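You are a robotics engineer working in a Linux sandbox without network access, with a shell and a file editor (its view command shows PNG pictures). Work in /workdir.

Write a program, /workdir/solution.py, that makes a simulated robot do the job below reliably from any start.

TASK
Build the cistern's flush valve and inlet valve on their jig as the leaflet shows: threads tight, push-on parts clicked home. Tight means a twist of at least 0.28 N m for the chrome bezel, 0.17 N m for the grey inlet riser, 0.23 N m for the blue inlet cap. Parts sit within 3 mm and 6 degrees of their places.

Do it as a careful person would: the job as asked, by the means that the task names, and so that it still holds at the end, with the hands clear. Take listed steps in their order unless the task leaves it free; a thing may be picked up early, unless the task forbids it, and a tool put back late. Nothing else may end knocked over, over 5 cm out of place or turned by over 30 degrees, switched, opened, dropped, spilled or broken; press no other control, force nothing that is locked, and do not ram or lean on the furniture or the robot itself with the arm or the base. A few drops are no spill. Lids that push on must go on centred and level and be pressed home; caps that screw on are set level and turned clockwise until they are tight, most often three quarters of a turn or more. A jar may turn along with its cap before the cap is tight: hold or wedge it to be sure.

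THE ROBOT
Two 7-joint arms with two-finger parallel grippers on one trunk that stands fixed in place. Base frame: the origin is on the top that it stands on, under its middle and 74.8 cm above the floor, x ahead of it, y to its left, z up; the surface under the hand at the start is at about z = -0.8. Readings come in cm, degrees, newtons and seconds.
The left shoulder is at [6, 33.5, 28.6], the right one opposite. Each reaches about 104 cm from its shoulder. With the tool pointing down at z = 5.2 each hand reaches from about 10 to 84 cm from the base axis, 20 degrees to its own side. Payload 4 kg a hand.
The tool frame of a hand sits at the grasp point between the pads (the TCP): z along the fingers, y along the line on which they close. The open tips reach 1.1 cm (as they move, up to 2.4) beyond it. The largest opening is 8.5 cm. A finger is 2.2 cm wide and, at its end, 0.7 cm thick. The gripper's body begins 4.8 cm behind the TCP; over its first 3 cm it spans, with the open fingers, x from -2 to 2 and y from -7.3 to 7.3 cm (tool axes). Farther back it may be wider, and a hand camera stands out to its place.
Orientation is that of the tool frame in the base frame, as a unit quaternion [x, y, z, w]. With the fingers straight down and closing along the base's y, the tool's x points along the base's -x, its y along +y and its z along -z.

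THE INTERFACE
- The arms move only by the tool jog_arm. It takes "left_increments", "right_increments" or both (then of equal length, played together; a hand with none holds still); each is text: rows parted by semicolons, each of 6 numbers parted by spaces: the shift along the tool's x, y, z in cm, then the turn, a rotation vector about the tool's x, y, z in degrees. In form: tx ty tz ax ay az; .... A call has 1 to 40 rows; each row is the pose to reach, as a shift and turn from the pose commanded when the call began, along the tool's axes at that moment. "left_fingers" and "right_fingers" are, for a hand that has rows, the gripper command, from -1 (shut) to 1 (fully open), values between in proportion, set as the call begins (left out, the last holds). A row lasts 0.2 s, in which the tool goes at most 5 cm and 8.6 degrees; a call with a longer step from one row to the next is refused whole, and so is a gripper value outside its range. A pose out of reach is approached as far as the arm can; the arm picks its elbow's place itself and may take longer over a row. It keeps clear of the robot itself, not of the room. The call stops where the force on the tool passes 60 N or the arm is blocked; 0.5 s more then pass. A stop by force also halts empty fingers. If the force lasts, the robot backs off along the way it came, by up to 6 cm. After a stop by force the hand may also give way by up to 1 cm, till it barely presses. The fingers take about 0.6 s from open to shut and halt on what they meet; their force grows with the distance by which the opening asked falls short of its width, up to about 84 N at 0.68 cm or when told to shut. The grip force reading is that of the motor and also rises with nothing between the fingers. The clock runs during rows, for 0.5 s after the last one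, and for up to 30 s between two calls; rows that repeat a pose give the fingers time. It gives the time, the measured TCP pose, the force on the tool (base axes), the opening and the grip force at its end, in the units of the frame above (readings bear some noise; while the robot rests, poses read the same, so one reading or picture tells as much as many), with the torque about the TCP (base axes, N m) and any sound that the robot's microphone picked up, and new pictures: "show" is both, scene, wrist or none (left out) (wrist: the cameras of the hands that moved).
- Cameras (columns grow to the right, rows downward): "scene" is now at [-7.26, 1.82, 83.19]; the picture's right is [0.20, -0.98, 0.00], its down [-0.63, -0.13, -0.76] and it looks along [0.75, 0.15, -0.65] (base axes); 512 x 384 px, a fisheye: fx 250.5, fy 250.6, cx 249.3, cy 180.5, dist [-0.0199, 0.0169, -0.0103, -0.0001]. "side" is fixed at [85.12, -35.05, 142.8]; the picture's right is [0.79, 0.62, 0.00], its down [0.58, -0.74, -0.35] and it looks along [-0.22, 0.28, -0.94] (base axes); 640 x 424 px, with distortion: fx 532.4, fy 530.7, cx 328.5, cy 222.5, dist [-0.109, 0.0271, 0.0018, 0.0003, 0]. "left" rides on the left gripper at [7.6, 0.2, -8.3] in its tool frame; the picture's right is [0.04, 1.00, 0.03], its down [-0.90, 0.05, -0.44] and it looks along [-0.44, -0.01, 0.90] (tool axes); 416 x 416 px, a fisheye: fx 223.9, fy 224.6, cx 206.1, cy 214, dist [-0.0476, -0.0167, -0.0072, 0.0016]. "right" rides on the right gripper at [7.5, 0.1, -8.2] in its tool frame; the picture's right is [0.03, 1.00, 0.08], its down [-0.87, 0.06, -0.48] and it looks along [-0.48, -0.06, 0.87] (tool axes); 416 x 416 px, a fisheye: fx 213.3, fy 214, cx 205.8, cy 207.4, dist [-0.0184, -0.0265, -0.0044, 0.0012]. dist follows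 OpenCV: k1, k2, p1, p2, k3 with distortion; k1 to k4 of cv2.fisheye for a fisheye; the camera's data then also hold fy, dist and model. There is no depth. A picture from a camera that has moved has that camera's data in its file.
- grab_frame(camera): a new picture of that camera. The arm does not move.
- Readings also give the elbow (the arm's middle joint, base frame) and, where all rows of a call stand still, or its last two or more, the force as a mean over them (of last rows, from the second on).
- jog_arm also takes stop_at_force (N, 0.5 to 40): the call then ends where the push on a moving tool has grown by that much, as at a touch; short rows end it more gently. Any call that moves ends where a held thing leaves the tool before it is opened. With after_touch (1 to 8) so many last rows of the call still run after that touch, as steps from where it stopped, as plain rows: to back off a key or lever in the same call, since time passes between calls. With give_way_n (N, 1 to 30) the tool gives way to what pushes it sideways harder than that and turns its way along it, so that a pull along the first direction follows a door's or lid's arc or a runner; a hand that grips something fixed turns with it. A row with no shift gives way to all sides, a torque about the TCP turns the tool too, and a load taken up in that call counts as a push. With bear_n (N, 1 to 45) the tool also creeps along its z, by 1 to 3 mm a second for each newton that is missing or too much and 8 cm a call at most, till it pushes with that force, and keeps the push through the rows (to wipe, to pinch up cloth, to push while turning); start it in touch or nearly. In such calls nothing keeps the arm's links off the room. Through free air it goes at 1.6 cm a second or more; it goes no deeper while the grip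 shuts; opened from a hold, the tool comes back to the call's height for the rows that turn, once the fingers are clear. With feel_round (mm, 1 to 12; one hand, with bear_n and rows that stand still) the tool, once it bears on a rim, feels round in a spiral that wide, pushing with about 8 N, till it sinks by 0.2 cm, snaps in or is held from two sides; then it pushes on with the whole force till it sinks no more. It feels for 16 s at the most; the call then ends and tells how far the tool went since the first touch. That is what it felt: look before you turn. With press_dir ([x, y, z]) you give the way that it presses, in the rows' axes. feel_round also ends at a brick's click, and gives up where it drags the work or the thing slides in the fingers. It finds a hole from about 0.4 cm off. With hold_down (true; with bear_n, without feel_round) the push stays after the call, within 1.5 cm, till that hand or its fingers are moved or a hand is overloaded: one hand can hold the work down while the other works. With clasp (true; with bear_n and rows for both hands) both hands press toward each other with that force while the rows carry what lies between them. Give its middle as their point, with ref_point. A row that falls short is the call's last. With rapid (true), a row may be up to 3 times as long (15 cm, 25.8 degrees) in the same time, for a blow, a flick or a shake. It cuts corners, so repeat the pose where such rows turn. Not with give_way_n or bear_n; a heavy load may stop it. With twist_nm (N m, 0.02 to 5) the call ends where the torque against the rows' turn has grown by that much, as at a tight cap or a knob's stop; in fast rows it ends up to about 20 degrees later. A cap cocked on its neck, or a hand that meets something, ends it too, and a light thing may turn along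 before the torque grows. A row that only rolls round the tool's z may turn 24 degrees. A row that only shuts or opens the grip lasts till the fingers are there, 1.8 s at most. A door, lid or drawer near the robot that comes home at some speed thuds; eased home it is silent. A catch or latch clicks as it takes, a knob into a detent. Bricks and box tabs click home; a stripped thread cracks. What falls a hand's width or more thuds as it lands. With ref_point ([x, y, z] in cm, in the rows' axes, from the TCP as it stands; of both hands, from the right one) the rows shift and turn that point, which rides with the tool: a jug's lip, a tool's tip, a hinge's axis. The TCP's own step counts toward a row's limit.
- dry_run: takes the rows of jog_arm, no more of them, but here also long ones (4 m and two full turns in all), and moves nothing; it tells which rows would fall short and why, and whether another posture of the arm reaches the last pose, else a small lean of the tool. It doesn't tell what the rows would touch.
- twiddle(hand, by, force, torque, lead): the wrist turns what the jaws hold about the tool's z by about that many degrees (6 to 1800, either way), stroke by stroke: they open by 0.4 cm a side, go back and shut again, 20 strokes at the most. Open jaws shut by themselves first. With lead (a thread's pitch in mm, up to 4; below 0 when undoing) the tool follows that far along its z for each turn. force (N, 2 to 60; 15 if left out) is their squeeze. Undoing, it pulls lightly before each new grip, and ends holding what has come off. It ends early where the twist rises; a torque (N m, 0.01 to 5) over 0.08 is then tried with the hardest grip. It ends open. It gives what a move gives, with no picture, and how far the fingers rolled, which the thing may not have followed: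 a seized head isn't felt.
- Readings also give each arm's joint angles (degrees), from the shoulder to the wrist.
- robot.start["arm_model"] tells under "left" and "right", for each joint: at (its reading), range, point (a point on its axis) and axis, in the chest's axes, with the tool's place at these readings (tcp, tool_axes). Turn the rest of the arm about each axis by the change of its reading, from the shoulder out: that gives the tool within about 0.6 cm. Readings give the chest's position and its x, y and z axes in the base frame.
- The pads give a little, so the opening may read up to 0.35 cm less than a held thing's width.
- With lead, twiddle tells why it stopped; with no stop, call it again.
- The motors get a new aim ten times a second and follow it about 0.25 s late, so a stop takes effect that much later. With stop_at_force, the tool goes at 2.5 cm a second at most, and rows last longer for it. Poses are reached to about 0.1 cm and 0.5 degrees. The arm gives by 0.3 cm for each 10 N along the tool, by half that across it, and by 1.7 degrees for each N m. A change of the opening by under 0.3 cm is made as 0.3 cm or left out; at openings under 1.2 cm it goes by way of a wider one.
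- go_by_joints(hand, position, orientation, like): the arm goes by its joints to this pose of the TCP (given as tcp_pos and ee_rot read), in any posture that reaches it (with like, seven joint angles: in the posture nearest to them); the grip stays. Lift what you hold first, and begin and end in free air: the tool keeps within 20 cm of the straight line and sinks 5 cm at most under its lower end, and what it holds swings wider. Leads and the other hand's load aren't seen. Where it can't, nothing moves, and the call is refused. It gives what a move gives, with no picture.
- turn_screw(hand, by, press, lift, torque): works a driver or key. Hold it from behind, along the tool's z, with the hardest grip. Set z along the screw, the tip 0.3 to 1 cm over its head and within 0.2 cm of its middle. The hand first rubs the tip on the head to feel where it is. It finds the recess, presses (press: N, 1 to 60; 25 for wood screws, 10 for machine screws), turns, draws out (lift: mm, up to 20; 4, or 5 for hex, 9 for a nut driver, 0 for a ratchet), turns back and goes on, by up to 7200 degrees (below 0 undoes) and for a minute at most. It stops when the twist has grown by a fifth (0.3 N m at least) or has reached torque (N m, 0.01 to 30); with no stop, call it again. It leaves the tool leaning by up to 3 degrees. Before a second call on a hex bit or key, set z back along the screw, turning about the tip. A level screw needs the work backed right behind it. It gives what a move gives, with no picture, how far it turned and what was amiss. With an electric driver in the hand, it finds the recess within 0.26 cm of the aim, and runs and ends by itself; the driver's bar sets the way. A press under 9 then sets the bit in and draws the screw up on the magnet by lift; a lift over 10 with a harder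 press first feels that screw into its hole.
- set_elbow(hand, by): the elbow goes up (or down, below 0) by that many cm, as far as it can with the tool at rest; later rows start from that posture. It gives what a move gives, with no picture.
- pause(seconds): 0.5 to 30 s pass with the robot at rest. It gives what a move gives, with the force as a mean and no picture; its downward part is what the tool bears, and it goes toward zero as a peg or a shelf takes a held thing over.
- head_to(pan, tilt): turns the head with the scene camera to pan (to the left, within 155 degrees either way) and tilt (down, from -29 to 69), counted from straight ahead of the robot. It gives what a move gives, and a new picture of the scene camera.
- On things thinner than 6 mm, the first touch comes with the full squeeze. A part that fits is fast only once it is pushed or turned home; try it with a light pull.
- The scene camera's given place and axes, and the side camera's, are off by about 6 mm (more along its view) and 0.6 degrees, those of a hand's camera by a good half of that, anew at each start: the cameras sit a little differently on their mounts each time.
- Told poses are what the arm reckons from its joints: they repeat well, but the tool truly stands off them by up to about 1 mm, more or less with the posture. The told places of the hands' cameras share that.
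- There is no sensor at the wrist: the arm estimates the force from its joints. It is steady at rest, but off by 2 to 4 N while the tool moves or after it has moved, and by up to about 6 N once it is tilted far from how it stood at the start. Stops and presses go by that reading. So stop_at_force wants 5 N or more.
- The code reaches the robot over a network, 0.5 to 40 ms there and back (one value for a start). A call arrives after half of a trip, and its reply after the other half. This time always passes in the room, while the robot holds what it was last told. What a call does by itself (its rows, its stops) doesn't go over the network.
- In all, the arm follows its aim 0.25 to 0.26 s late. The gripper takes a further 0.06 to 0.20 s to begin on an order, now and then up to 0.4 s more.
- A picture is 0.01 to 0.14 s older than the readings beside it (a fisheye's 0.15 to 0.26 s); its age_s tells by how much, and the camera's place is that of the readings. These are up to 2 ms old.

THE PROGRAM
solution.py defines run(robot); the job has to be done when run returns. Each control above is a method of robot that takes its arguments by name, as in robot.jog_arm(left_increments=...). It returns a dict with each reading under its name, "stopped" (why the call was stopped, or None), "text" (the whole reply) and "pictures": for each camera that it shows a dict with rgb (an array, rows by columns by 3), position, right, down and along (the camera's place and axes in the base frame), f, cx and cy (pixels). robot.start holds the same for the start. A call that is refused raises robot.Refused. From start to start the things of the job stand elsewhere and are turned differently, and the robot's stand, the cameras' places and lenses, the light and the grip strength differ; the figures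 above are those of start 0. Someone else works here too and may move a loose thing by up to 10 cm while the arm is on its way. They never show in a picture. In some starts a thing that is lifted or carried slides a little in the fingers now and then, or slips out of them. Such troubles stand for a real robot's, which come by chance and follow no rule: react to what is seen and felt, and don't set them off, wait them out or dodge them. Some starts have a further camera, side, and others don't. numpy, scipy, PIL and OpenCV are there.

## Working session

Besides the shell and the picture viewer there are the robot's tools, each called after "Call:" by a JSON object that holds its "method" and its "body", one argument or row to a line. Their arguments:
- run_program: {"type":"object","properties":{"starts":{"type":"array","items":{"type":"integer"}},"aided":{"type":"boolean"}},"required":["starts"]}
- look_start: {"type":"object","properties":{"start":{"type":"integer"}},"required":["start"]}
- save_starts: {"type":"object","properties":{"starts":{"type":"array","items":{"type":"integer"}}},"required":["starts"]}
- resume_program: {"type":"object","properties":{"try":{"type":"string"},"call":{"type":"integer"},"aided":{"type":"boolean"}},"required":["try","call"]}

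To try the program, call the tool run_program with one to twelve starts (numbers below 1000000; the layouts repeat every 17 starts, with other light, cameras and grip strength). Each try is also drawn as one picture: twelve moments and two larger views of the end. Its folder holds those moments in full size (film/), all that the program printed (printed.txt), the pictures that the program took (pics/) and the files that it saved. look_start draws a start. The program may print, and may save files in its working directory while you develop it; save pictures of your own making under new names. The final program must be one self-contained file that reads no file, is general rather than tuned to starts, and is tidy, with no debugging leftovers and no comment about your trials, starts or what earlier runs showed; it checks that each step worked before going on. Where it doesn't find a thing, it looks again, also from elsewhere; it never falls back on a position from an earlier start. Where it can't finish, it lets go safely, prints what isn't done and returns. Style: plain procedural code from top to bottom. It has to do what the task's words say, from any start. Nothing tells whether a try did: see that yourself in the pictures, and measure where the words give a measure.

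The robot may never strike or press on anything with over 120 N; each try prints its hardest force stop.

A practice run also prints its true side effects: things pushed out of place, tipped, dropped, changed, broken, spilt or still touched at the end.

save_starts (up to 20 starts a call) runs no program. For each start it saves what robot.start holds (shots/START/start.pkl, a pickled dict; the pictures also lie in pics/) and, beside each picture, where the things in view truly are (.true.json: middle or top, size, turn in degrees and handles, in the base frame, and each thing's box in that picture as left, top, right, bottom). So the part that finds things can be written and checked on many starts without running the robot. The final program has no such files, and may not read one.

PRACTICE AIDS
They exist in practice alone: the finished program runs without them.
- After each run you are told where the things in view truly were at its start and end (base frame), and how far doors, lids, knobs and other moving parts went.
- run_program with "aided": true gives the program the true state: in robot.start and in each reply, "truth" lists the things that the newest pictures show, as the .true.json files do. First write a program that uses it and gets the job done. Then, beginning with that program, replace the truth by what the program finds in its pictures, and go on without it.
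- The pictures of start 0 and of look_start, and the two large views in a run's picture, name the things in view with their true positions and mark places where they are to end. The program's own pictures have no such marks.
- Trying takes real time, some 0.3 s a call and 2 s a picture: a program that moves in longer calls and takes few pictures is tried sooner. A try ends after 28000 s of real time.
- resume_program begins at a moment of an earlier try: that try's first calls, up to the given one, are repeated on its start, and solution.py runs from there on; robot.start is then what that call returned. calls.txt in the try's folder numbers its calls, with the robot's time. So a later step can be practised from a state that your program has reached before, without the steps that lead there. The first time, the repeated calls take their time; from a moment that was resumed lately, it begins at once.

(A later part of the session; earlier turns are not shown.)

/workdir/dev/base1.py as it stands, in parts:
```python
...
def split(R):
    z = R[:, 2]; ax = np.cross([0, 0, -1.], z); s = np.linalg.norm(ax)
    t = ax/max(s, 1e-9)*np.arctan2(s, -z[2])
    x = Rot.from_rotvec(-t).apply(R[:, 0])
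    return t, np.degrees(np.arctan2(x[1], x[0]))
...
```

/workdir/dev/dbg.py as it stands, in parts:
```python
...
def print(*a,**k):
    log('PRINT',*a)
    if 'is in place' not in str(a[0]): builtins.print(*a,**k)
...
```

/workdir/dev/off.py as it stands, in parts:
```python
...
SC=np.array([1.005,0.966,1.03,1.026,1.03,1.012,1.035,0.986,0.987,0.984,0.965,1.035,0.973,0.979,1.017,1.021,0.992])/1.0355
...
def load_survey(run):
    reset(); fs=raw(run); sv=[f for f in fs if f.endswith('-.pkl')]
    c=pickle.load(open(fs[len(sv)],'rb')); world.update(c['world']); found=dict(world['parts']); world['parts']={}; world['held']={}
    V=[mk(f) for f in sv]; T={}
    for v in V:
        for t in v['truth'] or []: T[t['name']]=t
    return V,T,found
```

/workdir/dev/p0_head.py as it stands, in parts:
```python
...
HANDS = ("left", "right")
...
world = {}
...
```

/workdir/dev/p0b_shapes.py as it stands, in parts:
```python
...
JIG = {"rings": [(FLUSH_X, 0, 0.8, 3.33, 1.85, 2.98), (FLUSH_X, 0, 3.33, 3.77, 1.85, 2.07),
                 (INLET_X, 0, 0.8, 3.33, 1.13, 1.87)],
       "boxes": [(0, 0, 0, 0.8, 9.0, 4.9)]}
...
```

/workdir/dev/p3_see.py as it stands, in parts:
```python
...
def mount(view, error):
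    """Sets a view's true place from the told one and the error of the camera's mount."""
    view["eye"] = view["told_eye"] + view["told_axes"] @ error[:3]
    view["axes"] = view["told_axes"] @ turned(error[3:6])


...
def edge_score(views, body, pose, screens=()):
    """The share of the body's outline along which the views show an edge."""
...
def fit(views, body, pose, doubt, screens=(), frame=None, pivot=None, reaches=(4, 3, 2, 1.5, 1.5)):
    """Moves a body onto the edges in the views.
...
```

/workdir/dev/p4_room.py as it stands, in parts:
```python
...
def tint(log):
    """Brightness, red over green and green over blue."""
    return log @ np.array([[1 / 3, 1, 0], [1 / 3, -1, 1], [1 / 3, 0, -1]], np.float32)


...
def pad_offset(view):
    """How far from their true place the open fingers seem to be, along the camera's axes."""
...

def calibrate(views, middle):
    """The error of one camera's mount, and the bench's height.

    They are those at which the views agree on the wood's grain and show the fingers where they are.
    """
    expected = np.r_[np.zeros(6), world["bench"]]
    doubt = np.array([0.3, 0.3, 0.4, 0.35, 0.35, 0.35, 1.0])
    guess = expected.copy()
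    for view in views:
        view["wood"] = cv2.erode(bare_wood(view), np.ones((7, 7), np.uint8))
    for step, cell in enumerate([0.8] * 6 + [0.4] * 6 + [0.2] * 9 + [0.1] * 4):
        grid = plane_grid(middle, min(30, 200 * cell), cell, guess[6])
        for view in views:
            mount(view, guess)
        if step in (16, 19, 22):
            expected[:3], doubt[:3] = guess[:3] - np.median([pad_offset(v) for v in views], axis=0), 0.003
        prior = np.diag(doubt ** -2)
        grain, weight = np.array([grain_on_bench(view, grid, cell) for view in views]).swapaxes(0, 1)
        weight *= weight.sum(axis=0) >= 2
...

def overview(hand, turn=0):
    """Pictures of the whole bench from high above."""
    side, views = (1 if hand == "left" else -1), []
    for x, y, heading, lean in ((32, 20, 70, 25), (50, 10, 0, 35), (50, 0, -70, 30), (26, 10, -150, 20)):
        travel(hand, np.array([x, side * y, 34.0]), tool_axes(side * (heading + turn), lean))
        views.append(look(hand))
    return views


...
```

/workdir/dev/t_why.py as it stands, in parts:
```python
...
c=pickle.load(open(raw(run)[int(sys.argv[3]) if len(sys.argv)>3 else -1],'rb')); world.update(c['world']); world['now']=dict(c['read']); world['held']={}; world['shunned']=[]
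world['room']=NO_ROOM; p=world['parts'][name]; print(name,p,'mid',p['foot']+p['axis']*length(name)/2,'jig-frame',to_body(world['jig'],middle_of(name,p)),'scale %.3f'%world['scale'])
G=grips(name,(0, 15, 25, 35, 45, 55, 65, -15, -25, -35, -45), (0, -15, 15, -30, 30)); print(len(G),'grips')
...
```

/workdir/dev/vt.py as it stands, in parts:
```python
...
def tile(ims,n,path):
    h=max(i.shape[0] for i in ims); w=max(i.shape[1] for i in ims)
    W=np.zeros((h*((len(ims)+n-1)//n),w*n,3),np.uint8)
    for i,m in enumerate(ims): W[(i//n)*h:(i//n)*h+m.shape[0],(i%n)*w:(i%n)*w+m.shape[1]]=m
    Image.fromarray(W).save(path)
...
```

```bash
cd /workdir/dev; cat p8_mount.py p9_run.py
```

```text
# ---------------------------------------------------------------- mounting

# The parts that click home, with the openings at which the finger tips can press on their top rims.
CLICKING = {"seat": 3.8, "tower": 2.1, "ring": 2.8}

# The parts that screw on: how far over its home each one's thread takes, the twist (N m) that it needs,
# and the grip force with which it is turned.
THREADS = {"bezel": (0.55, 0.28, 24.0), "riser": (0.55, 0.17, 48.0), "cap": (0.5, 0.23, 50.0)}
SWEEP, TURN_STEP = 150, 25

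# With these parts the finger tips land on a rim so far over the home, and the part drops the rest.
TIPS_LAND = {"gasket": 0.35, "seal": 0.6, "button": 0.65}


def proud(name):
    """How far over its home the part comes to rest before it is fastened."""
    return THREADS[name][0] if name in THREADS else 0.1 * (name in CLICKING)


def open_catches():
    """How many catches of the mounted parts have not been heard to click, or have sprung again."""
    return max(0, sum(name in CLICKING for name in world["mounted"]) - world["clicks"])


def stack_on(boss):
    """The boss with all that is built on it, as a body whose origin is under the boss."""
    rings = [(0,) + ring[1:] for ring in JIG["rings"] if ring[0] == boss]
    rings += [(0, 0, low + HOMES[name][1], high + HOMES[name][1], inner, outer)
              for name in world["mounted"] if HOMES[name][0] == boss for low, high, inner, outer in RINGS[name]]
    return {"rings": rings, "boxes": []}


def sight_home(name, view, screens):
    """Where the part's home is in this view, going by the top of the stack that it goes on."""
    boss, height = HOMES[name]
    stack = stack_on(boss)
    top = max(ring[3] for ring in stack["rings"])
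    stack["rings"] = [ring for ring in stack["rings"] if ring[3] > top - 4.0]
    pose = (from_body(world["jig"], [boss, 0, 0]), np.eye(3), world["scale"])
    pose = fit([view], stack, pose, (0.15, 0.15, 0.01, 0, 0, 0, 0), screens, reaches=(5, 4, 3, 2, 1.5))
    return {"foot": from_body(pose, [0, 0, height]), "axis": UP, "score": edge_score([view], stack, pose, screens)}


def insert(hand, position, axes, entry):
    """Lowers the load into its home. Where it lands on a rim instead, it is lifted and tried a little aside.

    The tries spread farther along the tool's x, where the camera is less sure.
    The squeezed diaphragm may bind halfway down its short pin; that will do, for the cap takes it the rest.
    """
    offsets = [0.125 * ((a - 0.4) * level(0) + b * level(60)) for a in range(-5, 6) for b in range(-5, 6)]
    offsets.sort(key=lambda offset: np.hypot(offset[0] + 0.07, 1.4 * offset[1]))
    stages = ((entry - 0.5, 0.15), (1.0, 0.3), (-0.6, 0.15))
    glide(hand, position + (entry + 0.4) * UP, axes, step=1.5)
    for count, offset in enumerate(offsets[:32]):
        glide(hand, np.r_[(position + axes @ offset)[:2], aim_of(hand)[0][2]])
        if all(creep(hand, position[2] + height, step) for height, step in stages):
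            raise Trouble("it finds no seat")
        slack = min(0.22 + 0.015 * count, 0.38) if world["held"][hand]["name"] == "diaphragm" else 0.38
        if pose_of(hand)[0][2] < position[2] + slack:
            return
        back_off(hand, pose_of(hand)[0][2] + 0.25)
    raise Trouble("it does not go in")


def at_home(name, views, above):
    """The part's place if the views show it so far above its home, by outline and colour. Or None.

    The bare boss has much the gasket's outline, so the gasket has to show its colour all round.
    """
    screens, body, home = screens_for(name), body_of(name), home_of(name)
    home["foot"] += above * UP
    pose = fit(views, body, pose_from(home), (0.15, 0.15, 0.1, 1.5, 1.5, 0, 0), screens)
    part = {"foot": pose[0], "axis": pose[1][:, 2]}
    shown = colour_share(name, part, views, [view["free"] for view in views])
    share = colour_share(name, part, views, [likeness(view, name) for view in views]) / max(shown, 0.3)
    part["score"] = edge_score(views, body, pose, screens) * (share > 0.8 if name == "gasket" else min(1, 2.5 * share))
    centred = np.linalg.norm(pose[0] - home["foot"]) < 0.45 and angle_between(part["axis"], UP) < 6
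    return part if centred and part["score"] > 0.27 else None


def settle_gasket(hand, rim):
    """Helps a gasket home that clings to a finger or lies askew. At rim, the finger tips touch the boss.

    The shut fingers are dipped into the boss, which strips the gasket off; then they nudge it to the middle.
    """
    above, axes = aim_of(hand)
    for _ in range(2):
        part = at_home("gasket", [look(hand)], 0.0)
        if part and part["score"] > 0.55:
            return
        glide(hand, rim + 1.0 * UP, width=0.3, step=1.5, hold=2)
        creep(hand, rim[2] - 0.9, 0.3)
        glide(hand, rim + 0.2 * UP)
        set_fingers(hand, 1.3)
        for way in range(0, 720, 90):
            glide(hand, rim + 0.2 * UP + (shape("gasket")[0, 2] - 1.62) * axes @ level(way))
        glide(hand, rim + 0.2 * UP)
        glide(hand, above, step=1.5)


def put_in(hand):
    """Takes the load to its home and lets it go there."""
    load = world["held"][hand]
    name, down = load["name"], plan_mounting(hand, load)
    if down is None:
        raise Trouble("the hand cannot take it to the jig as it holds it")
    travel(hand, down["position"] + down["rise"] * UP, down["axes"])
    view = look(hand)
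    sight_load(hand, view)
    check_grip(hand)
    home = sight_home(name, view, [(body_of(name), pose_from(held_part(hand)))])
    position, axes = holding(load, home, down["axes"])
    above = proud(name) + TIPS_LAND.get(name, 0.0)
    position += above * UP
    if name == "bezel":
        # Held firmly as its thread takes, the bezel would lever the tower off its catch.
        glide(hand, position + 1.1 * UP, axes, step=1.5)
        creep(hand, position[2] + 0.3)
    else:
        insert(hand, position, axes, entry_height(name) - above)
        position = pose_of(hand)[0]
        back_off(hand, position[2] + 0.15 * (name == "gasket"))
    release(hand, down["width"], 4.5)
    if name == "gasket":
        settle_gasket(hand, position)
    set_fingers(hand, 8.5)
    if not at_home(name, [look(hand)], proud(name)):
        raise Trouble("it does not sit as it should")
    world["parts"][name] = home_of(name)
    world["mounted"].append(name)
    draw_back()


def go_over(name, width, tips, sweep=0):
    """Takes a hand over a mounted part. Returns it and its pose with the finger tips so far over the part's foot.

    From there the wrist has room to turn clockwise by the sweep.
    """
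    foot, rise = home_of(name)["foot"], length(name) - tips + 3.5
    load, plans = {"name": name, "width": width}, []
    for hand in HANDS:
        solids = [solid for solid in obstacles(hand) if np.linalg.norm((solid[0] - foot)[:2]) > 1]
        strokes = [stroke(hand, foot + (tips + tip_reach(width)) * UP, tool_axes(heading), rise, load, solids)
                   for heading in range(0, 360, 15)]
        for i in range(24):
            passed = [strokes[i - k] for k in range(sweep // 15 + 1)]
            if all(passed) and passed[0]["joints"][6] * world["arms"][hand]["sense"][6] < 160 - sweep:
                effort = np.abs(passed[0]["joints"] - joints_of(hand))
                score = min(map(score_of, passed)) - effort[:6].max() / 100 - effort[6] / 900
                plans.append(dict(passed[0], score=score))
    if not plans:
        raise Trouble("no hand gets over it")
    hand, position, axes = (max(plans, key=score_of)[key] for key in ("hand", "position", "axes"))
    set_fingers(hand, 8.5)
    travel(hand, position + rise * UP, axes)
    return hand, position + sight_home(name, look(hand), ())["foot"] - foot, axes


def bear_down(hand, position, axes, free, depth):
    """Aims deeper against what the tool rests on. The arm gives sideways, too; this keeps the push straight."""
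    here, facing = pose_of(hand)
    aside = (0.7 * (position - here) + 0.025 * (force_on(hand) - free)) * [1, 1, 0]
    return shift(hand, aside - depth * UP, 0.7 * turn_of(axes @ facing.T))


def push_until_click(hand, position, axes, free):
    for _ in range(26):
        enough = not open_catches() or (force_on(hand) - free)[2] > 50
        if enough or bear_down(hand, position, axes, free, 0.2)["stopped"]:
            break


def press(name):
    """Presses on the part's rim with the finger tips, harder and harder, until all catches have clicked."""
    width = CLICKING[name] * world["scale"]
    hand, position, axes = go_over(name, width, length(name))
    glide(hand, position + 2.0 * UP, axes, width=width, hold=2)
    glide(hand, position + 0.6 * UP, axes)
    free = force_on(hand)
    if creep(hand, position[2] - 0.8):
        raise Trouble("the fingers do not meet it")
    push_until_click(hand, position, axes, free)
    glide(hand, position + 0.8 * UP, axes, step=0.5)
    draw_back()


def push_tower():
    """Pushes the tower home by its wall, for a push on the parts on top of it does not close its catch."""
    width = 2 * shape("tower")[0, 3]
    hand, position, axes = go_over("tower", width, 8.0 * world["scale"])
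    glide(hand, position, axes, width=width + 1.0, step=1.5)
    free = force_on(hand)
    set_fingers(hand, width - 1.0)
    push_until_click(hand, *pose_of(hand), free)
    shift(hand, 0.9 * (pose_of(hand)[0] - aim_of(hand)[0]))
    set_fingers(hand, width + 1.0)
    draw_back()


def turn_once(hand, free, width):
    """Turns what the fingers grip by one sweep, or until it resists, and opens them. Returns the twist at the end.

    A push is kept up until the fingers open, for a pull would draw the tower off its catch.
    """
    gripped, clockwise = pose_of(hand), world["arms"][hand]["sense"] * np.eye(7)[6]
    for depth in (0.3, 0.25):
        bear_down(hand, *gripped, free, depth)
    joints = posture_for(hand, *aim_of(hand))
    for angle in range(TURN_STEP, SWEEP + 1, TURN_STEP):
        go_joints(hand, joints + angle * clockwise)
        if turn_of(pose_of(hand)[1] @ aim_of(hand)[1].T)[2] > 1.1 or open_catches():
            break
    shift(hand, 0.4 * (pose_of(hand)[0] - aim_of(hand)[0]))
    twist = twist_on(hand)
    set_fingers(hand, width)
    return twist - twist_on(hand)


def screw(name):
    """Turns the part clockwise, stroke by stroke. Returns whether it has borne well over the twist that it needs.

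    The grip is so light that the pads slip before the thread can suffer. It grows while they slip too early.
    """
    (radius, tips), (_, needed, grip) = np.array(GRIPS[name][:2]) * world["scale"], THREADS[name]
    hand, position, axes = go_over(name, 2 * radius, tips + proud(name) / 2, SWEEP)
    glide(hand, position, axes, width=2 * radius + 1.0, step=1.5)
    squeeze, twists, tight = 0.55, [0.0] * 4, False
    while len(twists) < 20 and not tight and not open_catches():
        go_joints(hand, posture_for(hand, position, axes))
        free = force_on(hand)
        set_fingers(hand, 2 * radius - squeeze)
        if abs(opening(hand) - 2 * radius) > 0.45 or grip_force(hand) < 5.0:
            set_fingers(hand, 2 * radius + 1.0)
            raise Trouble("the fingers do not hold it")
        position += 0.02 * (force_on(hand) - free) * [1, 1, 0]
        gripped_with = grip_force(hand)
        twists.append(turn_once(hand, free, 2 * radius + 1.0))
        tight = twists[-1] > 2 * needed + 0.05 or sorted(twists)[-4] > 1.15 * needed + 0.02
        if min(twists[-2:]) > 0.12 or len(twists) > 14:
            grip *= 1.35
        squeeze = min(1.3, squeeze + (grip - gripped_with) / 130)
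    draw_back()
    return tight


def fasten(name):
    """Clicks a mounted part home or screws it tight, as it needs. A catch that has sprung is closed again."""
    if open_catches() and name in CLICKING:
        press(name)
    if open_catches() and "tower" in world["mounted"]:
        push_tower()
    if not open_catches() and name in THREADS and not screw(name):
        raise Trouble("it is not tight yet")
    if open_catches():
        raise Trouble("a catch has not clicked home yet")
    if name in THREADS and not at_home(name, [look(world["retreat"][0])], 0.0):
        world["mounted"].remove(name)
        raise Trouble("it does not sit as it should after the turning")


# ---------------------------------------------------------------- the job

def look_around(spot=None):
    """Pictures of a spot from three sides, or of the whole bench, taken well above anything that may stand there.

    With each trouble they are taken from other sides.
    """
    fixtures, turn = world["fixtures"], 27 * len(world["shunned"]) % 70 - 27
    world["fixtures"] = fixtures + [block([45, 0, world["bench"]], np.eye(3), [60, 70, 12.5])]
    world["fixtures"] += [drum(foot, foot + 12 * UP, 6.0) for foot in (home_of(n)["foot"] for n in world["mounted"])]
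    try:
        for hand in HANDS:
            high = raised(hand, joints_of(hand), world["bench"] + 18.0)
            if high is not None and pose_of(hand)[0][2] < world["bench"] + 18.0:
                glide(hand, forward(hand, high)[2][0])
            set_fingers(hand, 8.5)
        if spot is None:
            return overview("left", turn) + overview("right", turn)
        hand = min(HANDS, key=lambda h: abs(np.linalg.norm((spot - world["arms"][h]["shoulder"])[:2]) - 48))
        return close_ups(hand, spot, [(turn + side, 20) for side in (-110, 0, 110)], 16)
    finally:
        world["fixtures"] = fixtures


def find_again(name):
    """Seeks a part round the place where it was last, and then all over the bench."""
    last = world["parts"].get(name)
    spot = None if last is None else np.r_[middle_of(name, last)[:2], world["bench"]]
    best = {"score": 0.0}
    for half in (14, 4):
        if spot is not None:
            views = look_around(spot)
            seated = name == world["next"] and at_home(name, views, proud(name) / 2)
            best = max(best, search(name, views, spot, half) or best, seated or best, key=score_of)
            if best is seated:
                world["parts"][name] = home_of(name)
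                return world["mounted"].append(name)
        if best["score"] > 0.5 or half == 4:
            break
        far = search(name, look_around(), world["jig"][0], 55)
        spot = far and middle_of(name, far)
    if best["score"] < 0.3:
        raise Trouble("the %s is not to be seen" % name)
    world["parts"][name] = best


def let_go(hand):
    load = world["held"][hand]
    release(hand, load["width"] + (-1.7 if load["name"] == "gasket" else 0.8), 0.5)


def free_hand(hand):
    """Gets rid of the load: sets it down if it is still held, or notes that it is lost."""
    load = world["held"][hand]
    if grips_load(hand):
        world["parts"].pop(load["name"], None)
        draw_back()
        set_down(hand, 0 if abs(load["axis"][2]) > 0.25 else LYING[load["name"]])
    else:
        let_go(hand)


def recover():
    """After trouble: empties the hands, draws them back and looks for the part that was being handled."""
    for hand in list(world["held"]):
        free_hand(hand)
    draw_back()
    if world["handled"] not in world["mounted"]:
        find_again(world["handled"])


def persist(step, name):
    """Repeats a step until it reports that it is done, and recovers from what goes wrong in it."""
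    world.update(handled=name, shunned=[])
    troubles, sound = 0, name in world["parts"]
    for _ in range(20):
        try:
            if not sound:
                recover()
            sound = True
            if step(name):
                return
        except Trouble as trouble:
            print("At the %s: %s." % (name, trouble))
            world["shunned"].append(world["posture"])
            troubles, sound = troubles + 1, False
            if troubles > 7:
                break
    raise Trouble("no way was found to deal with the %s" % name)


def confirm(name):
    """Takes a closer look at a part that the survey has not shown clearly."""
    if world["parts"][name]["score"] < 0.4:
        find_again(name)
    return True


def clear_jig_of(name):
    """Moves a part away that lies so near the jig that the valves would later hem it in."""
    hemmed_in = gets_hemmed_in(name)
    if hemmed_in:
        put_aside(name)
    return not hemmed_in


def build_in(name):
    """Mounts and fastens a part, or first stands it where it can be taken from above."""
    if name not in world["mounted"]:
        grip = None if parts_on(name) else plan_direct(name)
        if grip is None:
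            put_aside(name)
            return False
        pick(grip)
        put_in(grip["hand"])
    fasten(name)
    return True


def stand_clear():
    """Lets go of what is still held, on a free spot or else on what is under it, and takes both arms away."""
    for hand in list(world["held"]):
        try:
            free_hand(hand)
        except Trouble:
            if grips_load(hand):
                lower(hand, np.r_[pose_of(hand)[0][:2], world["bench"]])
            let_go(hand)
    draw_back()
    for hand in HANDS:
        park(hand)


def run(robot):
    world.clear()
    world.update({"robot": robot, "now": robot.start, "aims": {}, "held": {}, "parts": {}, "mounted": [],
                  "clicks": 0, "retreat": None, "posture": np.zeros(7), "shunned": [], "next": None,
                  "room": ROOM, "bench": -0.4, "scale": 0.97, "mounts": {hand: np.zeros(6) for hand in HANDS}})
    world["arms"] = {hand: measure_arm(hand) for hand in HANDS}
    to_do = list(HOMES)
    try:
        views = survey()
        for name in SEARCH_ORDER:
            part = search(name, views, world["jig"][0], 55)
            if part:
                world["parts"][name] = part
        for step, name in itertools.product((confirm, clear_jig_of), HOMES):
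            persist(step, name)
        while to_do:
            world["next"] = to_do[0]
            persist(build_in, to_do[0])
            print("The %s is in place." % to_do.pop(0))
    except Trouble as trouble:
        print("Stopped: %s. Not done: %s." % (trouble, ", ".join(to_do)))
    try:
        stand_clear()
    except Trouble as trouble:
        print("The arms are not parked: %s." % trouble)
```

```bash
cd /workdir/dev; cat dbg.py off.py sv.py mkres.py ed.py ctx.sh; cat r2.py; ls ../runs | tail -15
```

```text
import pickle, sys, time
N=[0]
def look(h, tag=None):
    tag = tag or sys._getframe(1).f_code.co_name.replace('_','')+'-'+str(world.get('handled',''))
    wait()
    r = world['robot'].grab_frame(camera=h)
    c = dict(r['pictures'][h]); c['hand'] = h; c['tag'] = tag; c['truth'] = r.get('truth')
    c['read'] = {k: v for k, v in world['now'].items() if k not in ('pictures', 'text', 'truth')}
    c['world'] = {k: v for k, v in world.items() if k not in ('robot', 'now', 'views')}
    pickle.dump(c, open('v%03d_%s.pkl' % (N[0], tag), 'wb')); N[0] += 1
    v=make_view(h,c); v['truth']={t['name']:t for t in (c['truth'] or [])}
    return v
snap=look
FULL={'gasket':'black base gasket','seat':'grey valve seat','seal':'red flush seal','tube':'white overflow tube','float':'blue float','tower':'white valve tower','bezel':'chrome bezel','ring':'teal ring button','button':'green centre button','riser':'grey inlet riser','cup':'black float cup','filter':'yellow inlet filter','diaphragm':'orange diaphragm','cap':'blue inlet cap'}
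np.set_printoptions(precision=2,suppress=True,linewidth=170)
def tail(r): return [l for l in r['text'].split('\n') if not l.startswith(('left','right','chest','head ','clock'))]
LOG=open('log.txt','w',buffering=1)
def log(*a): builtins.print(*a,file=LOG)
LIMIT=[3200]
_note=note
def note(r):
    world['now']=r
    fr=[]; f=sys._getframe(1)
    while f and len(fr)<5:
        fr.append(f.f_code.co_name); 
        if 'hand' in f.f_locals and len(fr)<4: world['lasthand']=f.f_locals['hand']
        f=f.f_back
    h=world.get('lasthand','left'); p,R=pose_of(h); L=world['held'].get(h)
    s=''
    if L and 'put_in' in fr+[f.f_code.co_name if f else '']: s='d%s'%np.round(p+R@L['foot']-home_of(L['name'])['foot'],2)
    log('   %s t%.0f %s'%('<'.join(n for n in fr if n not in('play','shift','run','<module>','w'))[:26],r['clock'],h[0]),p,s,'F',force_on(h),'Tz%.2f'%r[h+'_ft_torque'][2],'w',opening(h),r[h+'_gripper_force'],'e%s'%np.round((p-aim_of(h)[0])*100).astype(int),'STOP' if 'as much as was asked' in (r['stopped'] or '') else (r['stopped'] or '').split('hand): ')[-1][:110],('HEARD '+str(r['heard'])) if r.get('heard') else '')
    if r['clock']>LIMIT[0]: raise RuntimeError('dev time limit')
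    if r.get('heard'): world.setdefault('sounds',[]).append(r['heard'])
    return _note(r)
def tr(v,name,part=None):
    t=v['truth'].get(FULL[name])
    if t: log('  TRUTH',name,t['centre'],'tilt',t.get('tilt'),'yaw',t.get('yaw'),t.get('foot_top_z',t.get('top_z')),'h%.2f'%((t['centre'][2]-length(name)/2-world['bench'])/world['scale']), ('err %s'%(part['foot']+part['axis']*length(name)/2-t['centre'])) if part else '')
_sight=sight
def sight(name,views):
    e=world['parts'][name]; p=_sight(name,views); log(' sight',name,p['foot']-e['foot'],p['axis'],'score %.2f'%p['score']); tr(views[0],name,p); return p
_sight_load=sight_load
def sight_load(hand,view,**k):
    L=world['held'][hand]; f,a=L['foot'].copy(),L['axis'].copy(); s=_sight_load(hand,view,**k)
    log(' load',L['name'],L['foot'],'moved',L['foot']-f,(L['axis']-a)*57,'score %.2f'%s); tr(view,L['name'],held_part(hand)); return s
import builtins
def print(*a,**k):
    log('PRINT',*a)
    if 'is in place' not in str(a[0]): builtins.print(*a,**k)
_sight_home=sight_home
def sight_home(name,view,screens):
    h=_sight_home(name,view,screens); log(' home',name,h['foot']-home_of(name)['foot'],'score %.2f'%h['score']); return h
_at_home=at_home
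def at_home(name,views,above):
    h=_at_home(name,views,above); log(' at_home',name,*([h['foot']-home_of(name)['foot'],h['axis']*57,'score %.2f'%h['score']] if h else ['NO'])); views and tr(views[0],name,h); return h
_fasten=fasten
def fasten(name):
    _fasten(name); h=world['lasthand']
    log('DONE',name,world.get('sounds'),'t%.0f'%world['now']['clock']); world['sounds']=[]
# offline helpers
import sys,types,time,os; sys.path.insert(0,'/workdir/dev')
import vt, pickle, glob, json
from vt import tile, gam, truth0
for _f in sorted(glob.glob('/workdir/dev/p[0-9]*.py')): exec(compile(open(_f).read(),_f,'exec'))
np.set_printoptions(precision=2,suppress=True,linewidth=170)
FULL={'gasket':'black base gasket','seat':'grey valve seat','seal':'red flush seal','tube':'white overflow tube','float':'blue float','tower':'white valve tower','bezel':'chrome bezel','ring':'teal ring button','button':'green centre button','riser':'grey inlet riser','cup':'black float cup','filter':'yellow inlet filter','diaphragm':'orange diaphragm','cap':'blue inlet cap'}
SC=np.array([1.005,0.966,1.03,1.026,1.03,1.012,1.035,0.986,0.987,0.984,0.965,1.035,0.973,0.979,1.017,1.021,0.992])/1.0355
def reset():
    world.clear()
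    world['robot']=types.SimpleNamespace(start=pickle.load(open('/workdir/shots/1/start.pkl','rb')))
    world['arms']={h:measure_arm(h) for h in HANDS}
    world.update(now=world['robot'].start,shunned=[],room=ROOM,aims={},held={},parts={},fixtures=[],bench=-0.4,scale=0.966,mounts={h:np.zeros(6) for h in HANDS})
reset()
def mk(c):
    if isinstance(c,str): f=c; c=pickle.load(open(f,'rb')); c['file']=f
    world['now']=c['read']; v=make_view(c['hand'],c); v['rgb']=c['rgb']; v['tag']=c['tag']; v['truth']=c.get('truth'); v['raw']=c; return v
def raw(run,pat='*'): return sorted(glob.glob(f'/workdir/runs/{run}/v*_{pat}.pkl'))
def overlay(v,items,size=300,half=None,screens=(),g=0.65):
    px=[seen_edges(v,b,p,screens,2.0)[1] for b,p in items]; P=np.vstack(px)
    if not len(P): P=project(v,items[0][1][0][None]); P=np.clip(P,0,416)
    c=(P.max(0)+P.min(0))/2; half=half or (P.max(0)-P.min(0)).max()/2*1.15+6
    k=size/2/half; M=np.array([[k,0,size/2-k*c[0]],[0,k,size/2-k*c[1]]])
    m=gam(cv2.warpAffine(v['rgb'],M,(size,size),flags=cv2.INTER_CUBIC),g).copy()
    for q,col in zip(px,[(255,0,255),(0,255,0),(0,255,255),(255,255,0)]*9):
        for u in q@M[:,:2].T+M[:,2]: cv2.circle(m,(int(round(u[0])),int(round(u[1]))),1,col,-1)
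    return m
def label(m,s):
    cv2.putText(m,s,(2,12),0,0.42,(0,0,0),3); cv2.putText(m,s,(2,12),0,0.42,(255,255,0),1); return m
def circle_stats(items,body,xy=False,screens=()):
    """items: (view, pose); prints per circle the best change of radius and height"""
    circles=sorted({(x,y,z,r) for x,y,lo,hi,i,o in body['rings'] for z in (lo,hi) for r in (i,o) if r>0})
    rows={c:[] for c in circles}; sides={(x,y,lo,hi,o):[] for x,y,lo,hi,i,o in body['rings']}
    for v,pose in items:
        P,px,nr=seen_edges(v,body,pose,screens,2.0)
        if not len(P): continue
        miss,tr=nearest_edges(v,px,nr,2.5)
        pull=np.stack([((project(v,P+0.01*e)-px)*nr).sum(1)/0.01 for e in np.eye(3)],1)@pose[1]*pose[2]
        L=to_body(pose,P)
        for c in circles:
            d=L[:,:2]-c[:2]; k=(abs(np.hypot(*d.T)-c[3])<1e-4)&(abs(L[:,2]-c[2])<1e-4)
            rows[c].append(np.c_[(pull[k,:2]*unit(d[k])).sum(1),pull[k,2],pull[k,:2],miss[k],tr[k]])
        for c in sides:
            d=L[:,:2]-c[:2]; k=(abs(np.hypot(*d.T)-c[4])<1e-4)&(L[:,2]>c[2]+1e-3)&(L[:,2]<c[3]-1e-3)
            sides[c].append(miss[k]/(pull[k,:2]*unit(d[k])).sum(1))
    for c in circles:
        A=np.vstack(rows[c]); n=4 if xy else 2
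        if len(A)<15: continue
        x=np.zeros(n)
        for w in (1.5,1,.7,.7,.7):
            W=A[:,5]/(1+((A[:,4]-A[:,:n]@x)/w)**2)**2; x=np.linalg.solve((A[:,:n].T*W)@A[:,:n]+np.eye(n)*30,(A[:,:n].T*W)@A[:,4])
        print('  z%.2f r%.2f:'%(c[2],c[3]),np.round(x,2),'t%.1f'%W.mean(),end=';')
    print('  sides',[(c[4],round(float(np.median(np.concatenate(s))),2)) for c,s in sides.items() if len(np.concatenate(s))])
SURV={int(d.split('start')[1]):os.path.basename(d) for d in glob.glob('/workdir/runs/00[67]_start*')}
SURV=dict(sorted(SURV.items()))
def true_part(t,name):
    L=length(name); c=np.array(t['centre']); tilt=t.get('tilt',0) or 0
    ax=UP if tilt<5 else (-UP if tilt>170 else level(t['yaw']+90)*np.sin(np.radians(tilt))+UP*np.cos(np.radians(tilt)))
    return {'foot':c-ax*L/2,'axis':ax}
R10={i:'010_start%d'%i for i in (0,1,2,4,5,7,8,10,13,14,15,16)}
def load10(i):
    reset(); world.update(pickle.load(open(f'/workdir/dev/w{i}.pkl','rb')))
    V=[mk(f) for f in raw(R10[i])]; T=truth0(i)
    for v in V:
        for t in v['truth']: T[t['name']]=t
    return V,T
def true_bench(T):
    z=[]
    for n in ('seat','float','cup','bezel','ring','cap','diaphragm'):
        t=T[FULL[n]]; z+=[t['foot_top_z'][0],t['foot_top_z'][1]-length(n),t['centre'][2]-length(n)/2]
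    return np.mean(z)
def load_survey(run):
    reset(); fs=raw(run); sv=[f for f in fs if f.endswith('-.pkl')]
    c=pickle.load(open(fs[len(sv)],'rb')); world.update(c['world']); found=dict(world['parts']); world['parts']={}; world['held']={}
    V=[mk(f) for f in sv]; T={}
    for v in V:
        for t in v['truth'] or []: T[t['name']]=t
    return V,T,found
exec(open('/workdir/dev/off.py').read())
ims=[]; F=raw(sys.argv[1])
for k in (map(int,sys.argv[2:]) if len(sys.argv)>2 else range(len(F))):
    f=F[k]; c=pickle.load(open(f,'rb')); m=cv2.resize(gam(c['rgb'],0.55)[130:380,80:330],(380,380),interpolation=cv2.INTER_CUBIC).copy(); ims.append(label(m,os.path.basename(f)))
tile(ims,4,'/tmp/t.png')
# mkres.py RUN VIEWINDEX extra files: builds solution.py with the world as it was at that view
import sys,glob,pickle,base64,zlib
run,k=sys.argv[1],int(sys.argv[2]); F=sorted(glob.glob(f'/workdir/runs/{run}/v*.pkl')); c=pickle.load(open(F[k],'rb'))
calls=[l.split()[0] for l in open(f'/workdir/runs/{run}/calls.txt') if 'grab_frame' in l][-len(F):]
src=''.join(open(f).read() for f in sorted(glob.glob('/workdir/dev/p[0-9]*.py')))+open('/workdir/dev/dbg.py').read()
src+='import base64,zlib\ndef restore(robot):\n    world.update({"aims":{},"clicks":0,"retreat":None,"next":None,"shunned":[],"posture":np.zeros(7)}); world.update(pickle.loads(zlib.decompress(base64.b64decode(%r))),robot=robot,now=robot.start)\n'%base64.b64encode(zlib.compress(pickle.dumps(c['world'])))
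src+=''.join(open('/workdir/dev/'+f).read() for f in sys.argv[3:])
open('/workdir/solution.py','w').write(src); compile(src,'s','exec'); print(F[k],'call',calls[k])
def sub(f,a,b,n=1):
    s=open(f).read(); assert s.count(a)>=1,(f,a[:60]); assert n!=1 or s.count(a)==1,('many',f,a[:60]); open(f,'w').write(s.replace(a,b))
def fn(f,name,new):
    import re
    s=open(f).read(); m=re.search(r'^def %s\(.*?(?=^\S|\Z)'%name,s[:],re.S|re.M); i=s.index('def %s('%name) if s.startswith('def %s('%name) else s.index('\ndef %s('%name)+1
    m=re.search(r'^\S',s[i+1:].split('\n',1)[1],re.M); j=len(s) if not m else i+1+len(s[i+1:].split('\n',1)[0])+1+m.start()
    open(f,'w').write(s[:i]+(new.strip('\n')+'\n\n\n' if new else '')+s[j:])
# ctx.sh run pattern before after [k]
n=$(grep -n "$2" /workdir/runs/$1/log.txt | sed -n "${5:-1}p" | cut -d: -f1)
sed -n "$((n-$3)),$((n+$4))p" /workdir/runs/$1/log.txt | sed 's/<fasten<fas[a-z]*//; s/<fasten//g; s/<build_in[<a-z]*//; s/<<genexpr>//; s/  */ /g; s/\[ /[/g; s/ \]/]/g' | cut -c1-140
def run(robot):
    restore(robot); world['room']=ROOM; world['next']='button'; world['fixtures']=world['fixtures'][:18]
    persist(build_in,'button')
037_start199
038_start187
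039_start187
040_start1003
040_start1004
040_start1005
040_start1006
040_start1007
040_start1008
040_start1009
040_start1010
040_start1011
040_start1012
040_start1013
040_start1014
```

```bash
cd /workdir/dev; export OMP_NUM_THREADS=1 OPENBLAS_NUM_THREADS=1; ls ../runs/040_start1004 | head -50; cat > t_cal.py <<'E'
exec(open('/workdir/dev/off.py').read())
for run in sys.argv[1:]:
    V,T,found=load_survey(run)
    print(run,'bench %.2f'%world['bench'],'scale %.3f'%world['scale'],'true scale %.3f'%SC[int(run.split('start')[1])%17], 'wood',[tint(world['wood'][h]) for h in HANDS])
    for h in HANDS:
        vs=[v for v in V if v['hand']==h]
        print('  ',h,len(vs),world['mounts'][h],'jig score %.2f'%edge_score(vs,JIG,world['jig']),'pad',np.median([pad_offset(v) for v in vs],axis=0))
        j=fit(vs,JIG,world['jig'],(0.5,0.5,0.5,0,0,2,0.03),reaches=(6,4,3,2,1.5,1.5)); print('      jig alone',j[0]-world['jig'][0],'%.3f'%j[2],'%.2f'%edge_score(vs,JIG,j))
        b=world['bench']; world['bench']=-0.4; t=time.time(); m,z=calibrate(vs,world['jig'][0]); world['bench']=b
        print('      cal',m,'%.2f'%z,'%.0fs'%(time.time()-t))
E
python3 t_cal.py 040_start1004 040_start1006 040_start1007
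```

```text
calls.txt
film
film.png
log.txt
pics
printed.txt
solution.py
v000_overview-.pkl
v001_overview-.pkl
v002_overview-.pkl
v003_overview-.pkl
v004_overview-.pkl
v005_overview-.pkl
v006_overview-.pkl
v007_overview-.pkl
v008_closeups-.pkl
v009_closeups-.pkl
v010_closeups-.pkl
v011_closeups-.pkl
v012_closeups-.pkl
v013_closeups-.pkl
v014_closeups-.pkl
v015_closeups-.pkl
v016_closeups-.pkl
v017_closeups-.pkl
v018_closeups-.pkl
v019_closeups-.pkl
v020_pick-gasket.pkl
v021_closeups-gasket.pkl
v022_closeups-gasket.pkl
v023_closeups-gasket.pkl
v024_pick-gasket.pkl
v025_closeups-gasket.pkl
v026_closeups-gasket.pkl
v027_closeups-gasket.pkl
v028_pick-gasket.pkl
v029_closeups-gasket.pkl
v030_closeups-gasket.pkl
v031_closeups-gasket.pkl
v032_pick-gasket.pkl
v033_closeups-gasket.pkl
v034_closeups-gasket.pkl
v035_closeups-gasket.pkl
v036_pick-gasket.pkl
v037_closeups-gasket.pkl
v038_closeups-gasket.pkl
v039_closeups-gasket.pkl
v040_pick-gasket.pkl
v041_closeups-gasket.pkl
v042_closeups-gasket.pkl
040_start1004 bench -1.17 scale 0.939 true scale 0.933 wood [array([5.17, 0.28, 0.42], dtype=float32), array([5.18, 0.22, 0.42], dtype=float32)]
   left 10 [-0.06 -0.34  0.51 -0.26  0.33  0.63] jig score 0.66 pad [ 0.05  0.06 -0.02]
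      jig alone [ 0.04 -0.1   0.05] 0.922 0.73
      cal [-0.06 -0.34  0.51 -0.26  0.33  0.62] -1.54 5s
   right 10 [-0.1  -0.23 -0.06 -0.41  0.31  0.  ] jig score 0.68 pad [ 0.   -0.02 -0.05]
      jig alone [-0.06  0.02  0.36] 0.932 0.71
      cal [-0.1  -0.23 -0.06 -0.41  0.31  0.  ] -0.79 5s
040_start1006 bench -0.44 scale 0.981 true scale 0.991 wood [array([5.1 , 0.06, 0.51], dtype=float32), array([5.1 , 0.03, 0.36], dtype=float32)]
   left 10 [ 0.48 -0.26  0.59 -0.18  0.82  0.23] jig score 0.55 pad [ 0.01  0.   -0.01]
      jig alone [-0.24 -0.05  0.08] 0.988 0.73
      cal [ 0.48 -0.26  0.59 -0.19  0.81  0.21] -0.45 5s
   right 10 [-0.24 -0.21  0.38 -0.08  0.23 -0.16] jig score 0.50 pad [ 0.01 -0.02 -0.02]
      jig alone [-0.2  -0.02  0.  ] 0.985 0.65
      cal [-0.24 -0.21  0.38 -0.09  0.23 -0.14] -0.42 5s
040_start1007 bench -0.35 scale 0.996 true scale 0.995 wood [array([5.03, 0.01, 0.26], dtype=float32), array([5.04, 0.08, 0.24], dtype=float32)]
   left 9 [ 0.15  0.19  0.23 -0.04  0.18 -0.27] jig score 0.65 pad [ 0.   -0.01 -0.13]
      jig alone [ 0.09 -0.03 -0.02] 0.993 0.68
      cal [ 0.15  0.19  0.23 -0.03  0.19 -0.27] -0.38 4s
   right 9 [ 0.22 -0.57 -0.71 -0.01  0.22 -0.21] jig score 0.70 pad [ 0.02 -0.05 -0.02]
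      jig alone [-0.03  0.   -0.01] 0.995 0.71
      cal [ 0.22 -0.57 -0.71 -0.01  0.22 -0.22] -0.32 4s
```

```bash
cd /workdir/dev; grep -n "PRINT\|at_home\| home \| load \| sight " ../runs/040_start1006/log.txt | cut -c1-150 | tail -60
```

```text
613:PRINT The ring is in place.
620: sight button [-0.09 -0.05  0.  ] [0. 0. 1.] score 0.74
625: load button [-0.06 -0.02  5.76] moved [-0.04 -0.02 -0.  ] [-0.03  0.    0.  ] score 0.57
631: load button [-0.04  0.    5.76] moved [ 0.02  0.02 -0.  ] [-0.04 -0.02 -0.  ] score 0.63
632: home button [-0.08  0.04  0.  ] score 0.64
660: at_home button [-0.08  0.02  0.02] [-0.6   0.11 57.  ] score 0.54
663:PRINT The button is in place.
669: sight riser [-0.02  0.13  0.  ] [0. 0. 1.] score 0.55
674: load riser [-0.03  0.06 12.72] moved [-0.02  0.06 -0.  ] [-0.02 -0.05  0.  ] score 0.57
678: load riser [ 0.03  0.07 12.72] moved [ 0.06  0.   -0.  ] [-0.12 -0.02  0.  ] score 0.45
679: home riser [ 0.09 -0.02  0.  ] score 0.27
799: at_home riser NO
800:PRINT At the riser: it does not sit as it should.
818: at_home riser [-0.09 -0.09  0.28] [-0.46  0.06 57.  ] score 0.35
822: home riser [-0.   -0.02  0.  ] score 0.17
913: at_home riser [-0.02 -0.02 -0.01] [-0.37 -0.43 57.  ] score 0.43
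915:PRINT The riser is in place.
923: sight cup [-0.05 -0.06  0.01] [0. 0. 1.] score 0.71
928: load cup [ 0.02 -0.01  3.58] moved [ 0.   -0.01  0.  ] [-0.  0. -0.] score 0.05
929:PRINT At the cup: the fingers do not hold the cup.
945: at_home cup NO
951: sight cup [ 0.01 -0.01  0.01] [0. 0. 1.] score 0.76
956: load cup [ 0.03 -0.01  3.59] moved [ 0.01 -0.01  0.01] [-0.05  0.01  0.  ] score 0.65
961: load cup [ 0.01 -0.04  3.59] moved [-0.02 -0.02 -0.  ] [-0.05  0.01  0.  ] score 0.70
962: home cup [-0.06  0.05 -0.  ] score 0.23
1040: at_home cup [-0.07  0.1   0.04] [-0.15  0.36 57.  ] score 0.30
1043:PRINT The cup is in place.
1048: sight filter [0.05 0.08 0.  ] [0. 0. 1.] score 0.59
1053: load filter [-0.01  0.05  4.27] moved [-0.04  0.05 -0.  ] [-0.01 -0.01  0.  ] score 0.44
1058: load filter [0.01 0.02 4.28] moved [ 0.02 -0.03  0.  ] [-0.    0.01 -0.  ] score 0.48
1059: home filter [-0.29 -0.06  0.  ] score 0.48
1101: at_home filter NO
1102:PRINT At the filter: it does not sit as it should.
1121: at_home filter NO
1157: at_home filter NO
1158:PRINT At the filter: the filter is not to be seen.
1176: at_home filter NO
1207: at_home filter NO
1220: sight filter [-0.16 -1.05  0.  ] [0.19 0.96 0.21] score 0.28
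1221:PRINT At the filter: the filter lies otherwise than it seemed.
1232: at_home filter NO
1265: at_home filter NO
1273: sight filter [ 0.09 -0.07 -0.  ] [ 0.  0. -1.] score 0.07
1274:PRINT At the filter: the filter is not where it was.
1285: at_home filter NO
1326: at_home filter NO
1332: sight filter [-0.5   1.69  0.  ] [ 0.06 -0.98  0.21] score 0.12
1333:PRINT At the filter: the filter is not where it was.
1343: at_home filter NO
1381: at_home filter NO
1391: sight filter [-0.23 -0.03  0.  ] [-0.98  0.06  0.21] score 0.16
1392:PRINT At the filter: the filter is not where it was.
1402: at_home filter NO
1444: at_home filter NO
1450: sight filter [-0.05  0.12  0.  ] [0.98 0.02 0.21] score 0.01
1451:PRINT At the filter: the filter is not where it was.
1467: at_home filter NO
1510: at_home filter NO
1511:PRINT At the filter: the filter is not to be seen.
1512:PRINT Stopped: no way was found to deal with the filter. Not done: filter, diaphragm, cap.
```

```bash
cd /workdir/dev; export OMP_NUM_THREADS=1 OPENBLAS_NUM_THREADS=1; cat > t_cal2.py <<'E'
exec(open('/workdir/dev/off.py').read())
src=open('p4_room.py').read(); i=src.index('def calibrate'); j=src.index('def overview')
s=src[i:j].replace("    for view in views:\n        mount(view, guess)\n    return","        print(step,cell,guess,'noise %.4f'%noise,'sig %.4f'%np.sqrt((mean**2)[weight.sum(0)>0].mean()),used.sum())\n    for view in views:\n        mount(view, guess)\n    return")
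exec(s)
V,T,found=load_survey(sys.argv[1]); vs=[v for v in V if v['hand']==sys.argv[2]]
world['bench']=-0.4; calibrate(vs,world['jig'][0])
for v in vs: print(pad_offset(v))
tile([cv2.resize(np.where(v['wood'][...,None]>0,v['rgb'],v['rgb']//2),(312,312)) for v in vs],5,'/tmp/t.png')
E
python3 t_cal2.py 040_start1004 left
```

```text
0 0.8 [-0.08 -0.17  0.15 -0.09  0.28  0.7  -1.02] noise 0.0066 sig 0.0182 15047
1 0.8 [-0.08 -0.2   0.26 -0.1   0.26  0.7  -1.21] noise 0.0056 sig 0.0185 15425
2 0.8 [-0.08 -0.2   0.28 -0.1   0.25  0.7  -1.24] noise 0.0056 sig 0.0185 15434
3 0.8 [-0.07 -0.21  0.29 -0.1   0.25  0.7  -1.25] noise 0.0056 sig 0.0185 15447
4 0.8 [-0.08 -0.21  0.29 -0.1   0.25  0.7  -1.25] noise 0.0056 sig 0.0185 15462
5 0.8 [-0.07 -0.21  0.29 -0.1   0.25  0.7  -1.26] noise 0.0056 sig 0.0185 15456
6 0.4 [ 0.   -0.24  0.38 -0.14  0.22  0.65 -1.38] noise 0.0046 sig 0.0165 71722
7 0.4 [ 0.01 -0.24  0.39 -0.14  0.22  0.65 -1.4 ] noise 0.0044 sig 0.0165 71796
8 0.4 [ 0.01 -0.24  0.4  -0.13  0.22  0.65 -1.4 ] noise 0.0044 sig 0.0165 71835
9 0.4 [ 0.01 -0.24  0.4  -0.13  0.22  0.65 -1.4 ] noise 0.0044 sig 0.0165 71838
10 0.4 [ 0.01 -0.24  0.4  -0.13  0.22  0.65 -1.4 ] noise 0.0044 sig 0.0165 71839
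11 0.4 [ 0.01 -0.24  0.4  -0.13  0.22  0.65 -1.4 ] noise 0.0044 sig 0.0165 71842
12 0.2 [ 0.03 -0.25  0.45 -0.13  0.2   0.62 -1.5 ] noise 0.0044 sig 0.0136 299345
13 0.2 [ 0.03 -0.25  0.46 -0.13  0.2   0.62 -1.52] noise 0.0044 sig 0.0136 299723
14 0.2 [ 0.03 -0.25  0.47 -0.13  0.2   0.62 -1.52] noise 0.0044 sig 0.0136 299798
15 0.2 [ 0.03 -0.25  0.47 -0.13  0.2   0.62 -1.52] noise 0.0044 sig 0.0136 299804
16 0.2 [-0.03 -0.34  0.53 -0.23  0.27  0.62 -1.56] noise 0.0044 sig 0.0136 299806
17 0.2 [-0.02 -0.32  0.51 -0.22  0.27  0.62 -1.53] noise 0.0044 sig 0.0136 299475
18 0.2 [-0.02 -0.32  0.51 -0.22  0.27  0.62 -1.54] noise 0.0044 sig 0.0136 299408
19 0.2 [-0.04 -0.35  0.53 -0.26  0.3   0.62 -1.55] noise 0.0044 sig 0.0136 299436
20 0.2 [-0.04 -0.35  0.53 -0.26  0.29  0.62 -1.54] noise 0.0045 sig 0.0136 299328
21 0.1 [-0.05 -0.33  0.5  -0.25  0.32  0.61 -1.52] noise 0.0042 sig 0.0101 544386
22 0.1 [-0.06 -0.34  0.51 -0.26  0.33  0.62 -1.54] noise 0.0041 sig 0.0101 544505
23 0.1 [-0.05 -0.34  0.51 -0.26  0.33  0.62 -1.54] noise 0.0041 sig 0.0101 544453
24 0.1 [-0.06 -0.34  0.51 -0.26  0.33  0.62 -1.54] noise 0.0041 sig 0.0101 544480
[0.05 0.07 0.01]
[ 0.04  0.09 -0.01]
[ 0.07  0.04 -0.04]
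[ 0.08  0.04 -0.  ]
[ 0.02  0.04 -0.02]
[ 0.04  0.07 -0.03]
[ 0.09  0.06 -0.03]
[ 0.05  0.09 -0.02]
[ 0.07  0.15 -0.17]
[ 0.05  0.04 -0.02]
```

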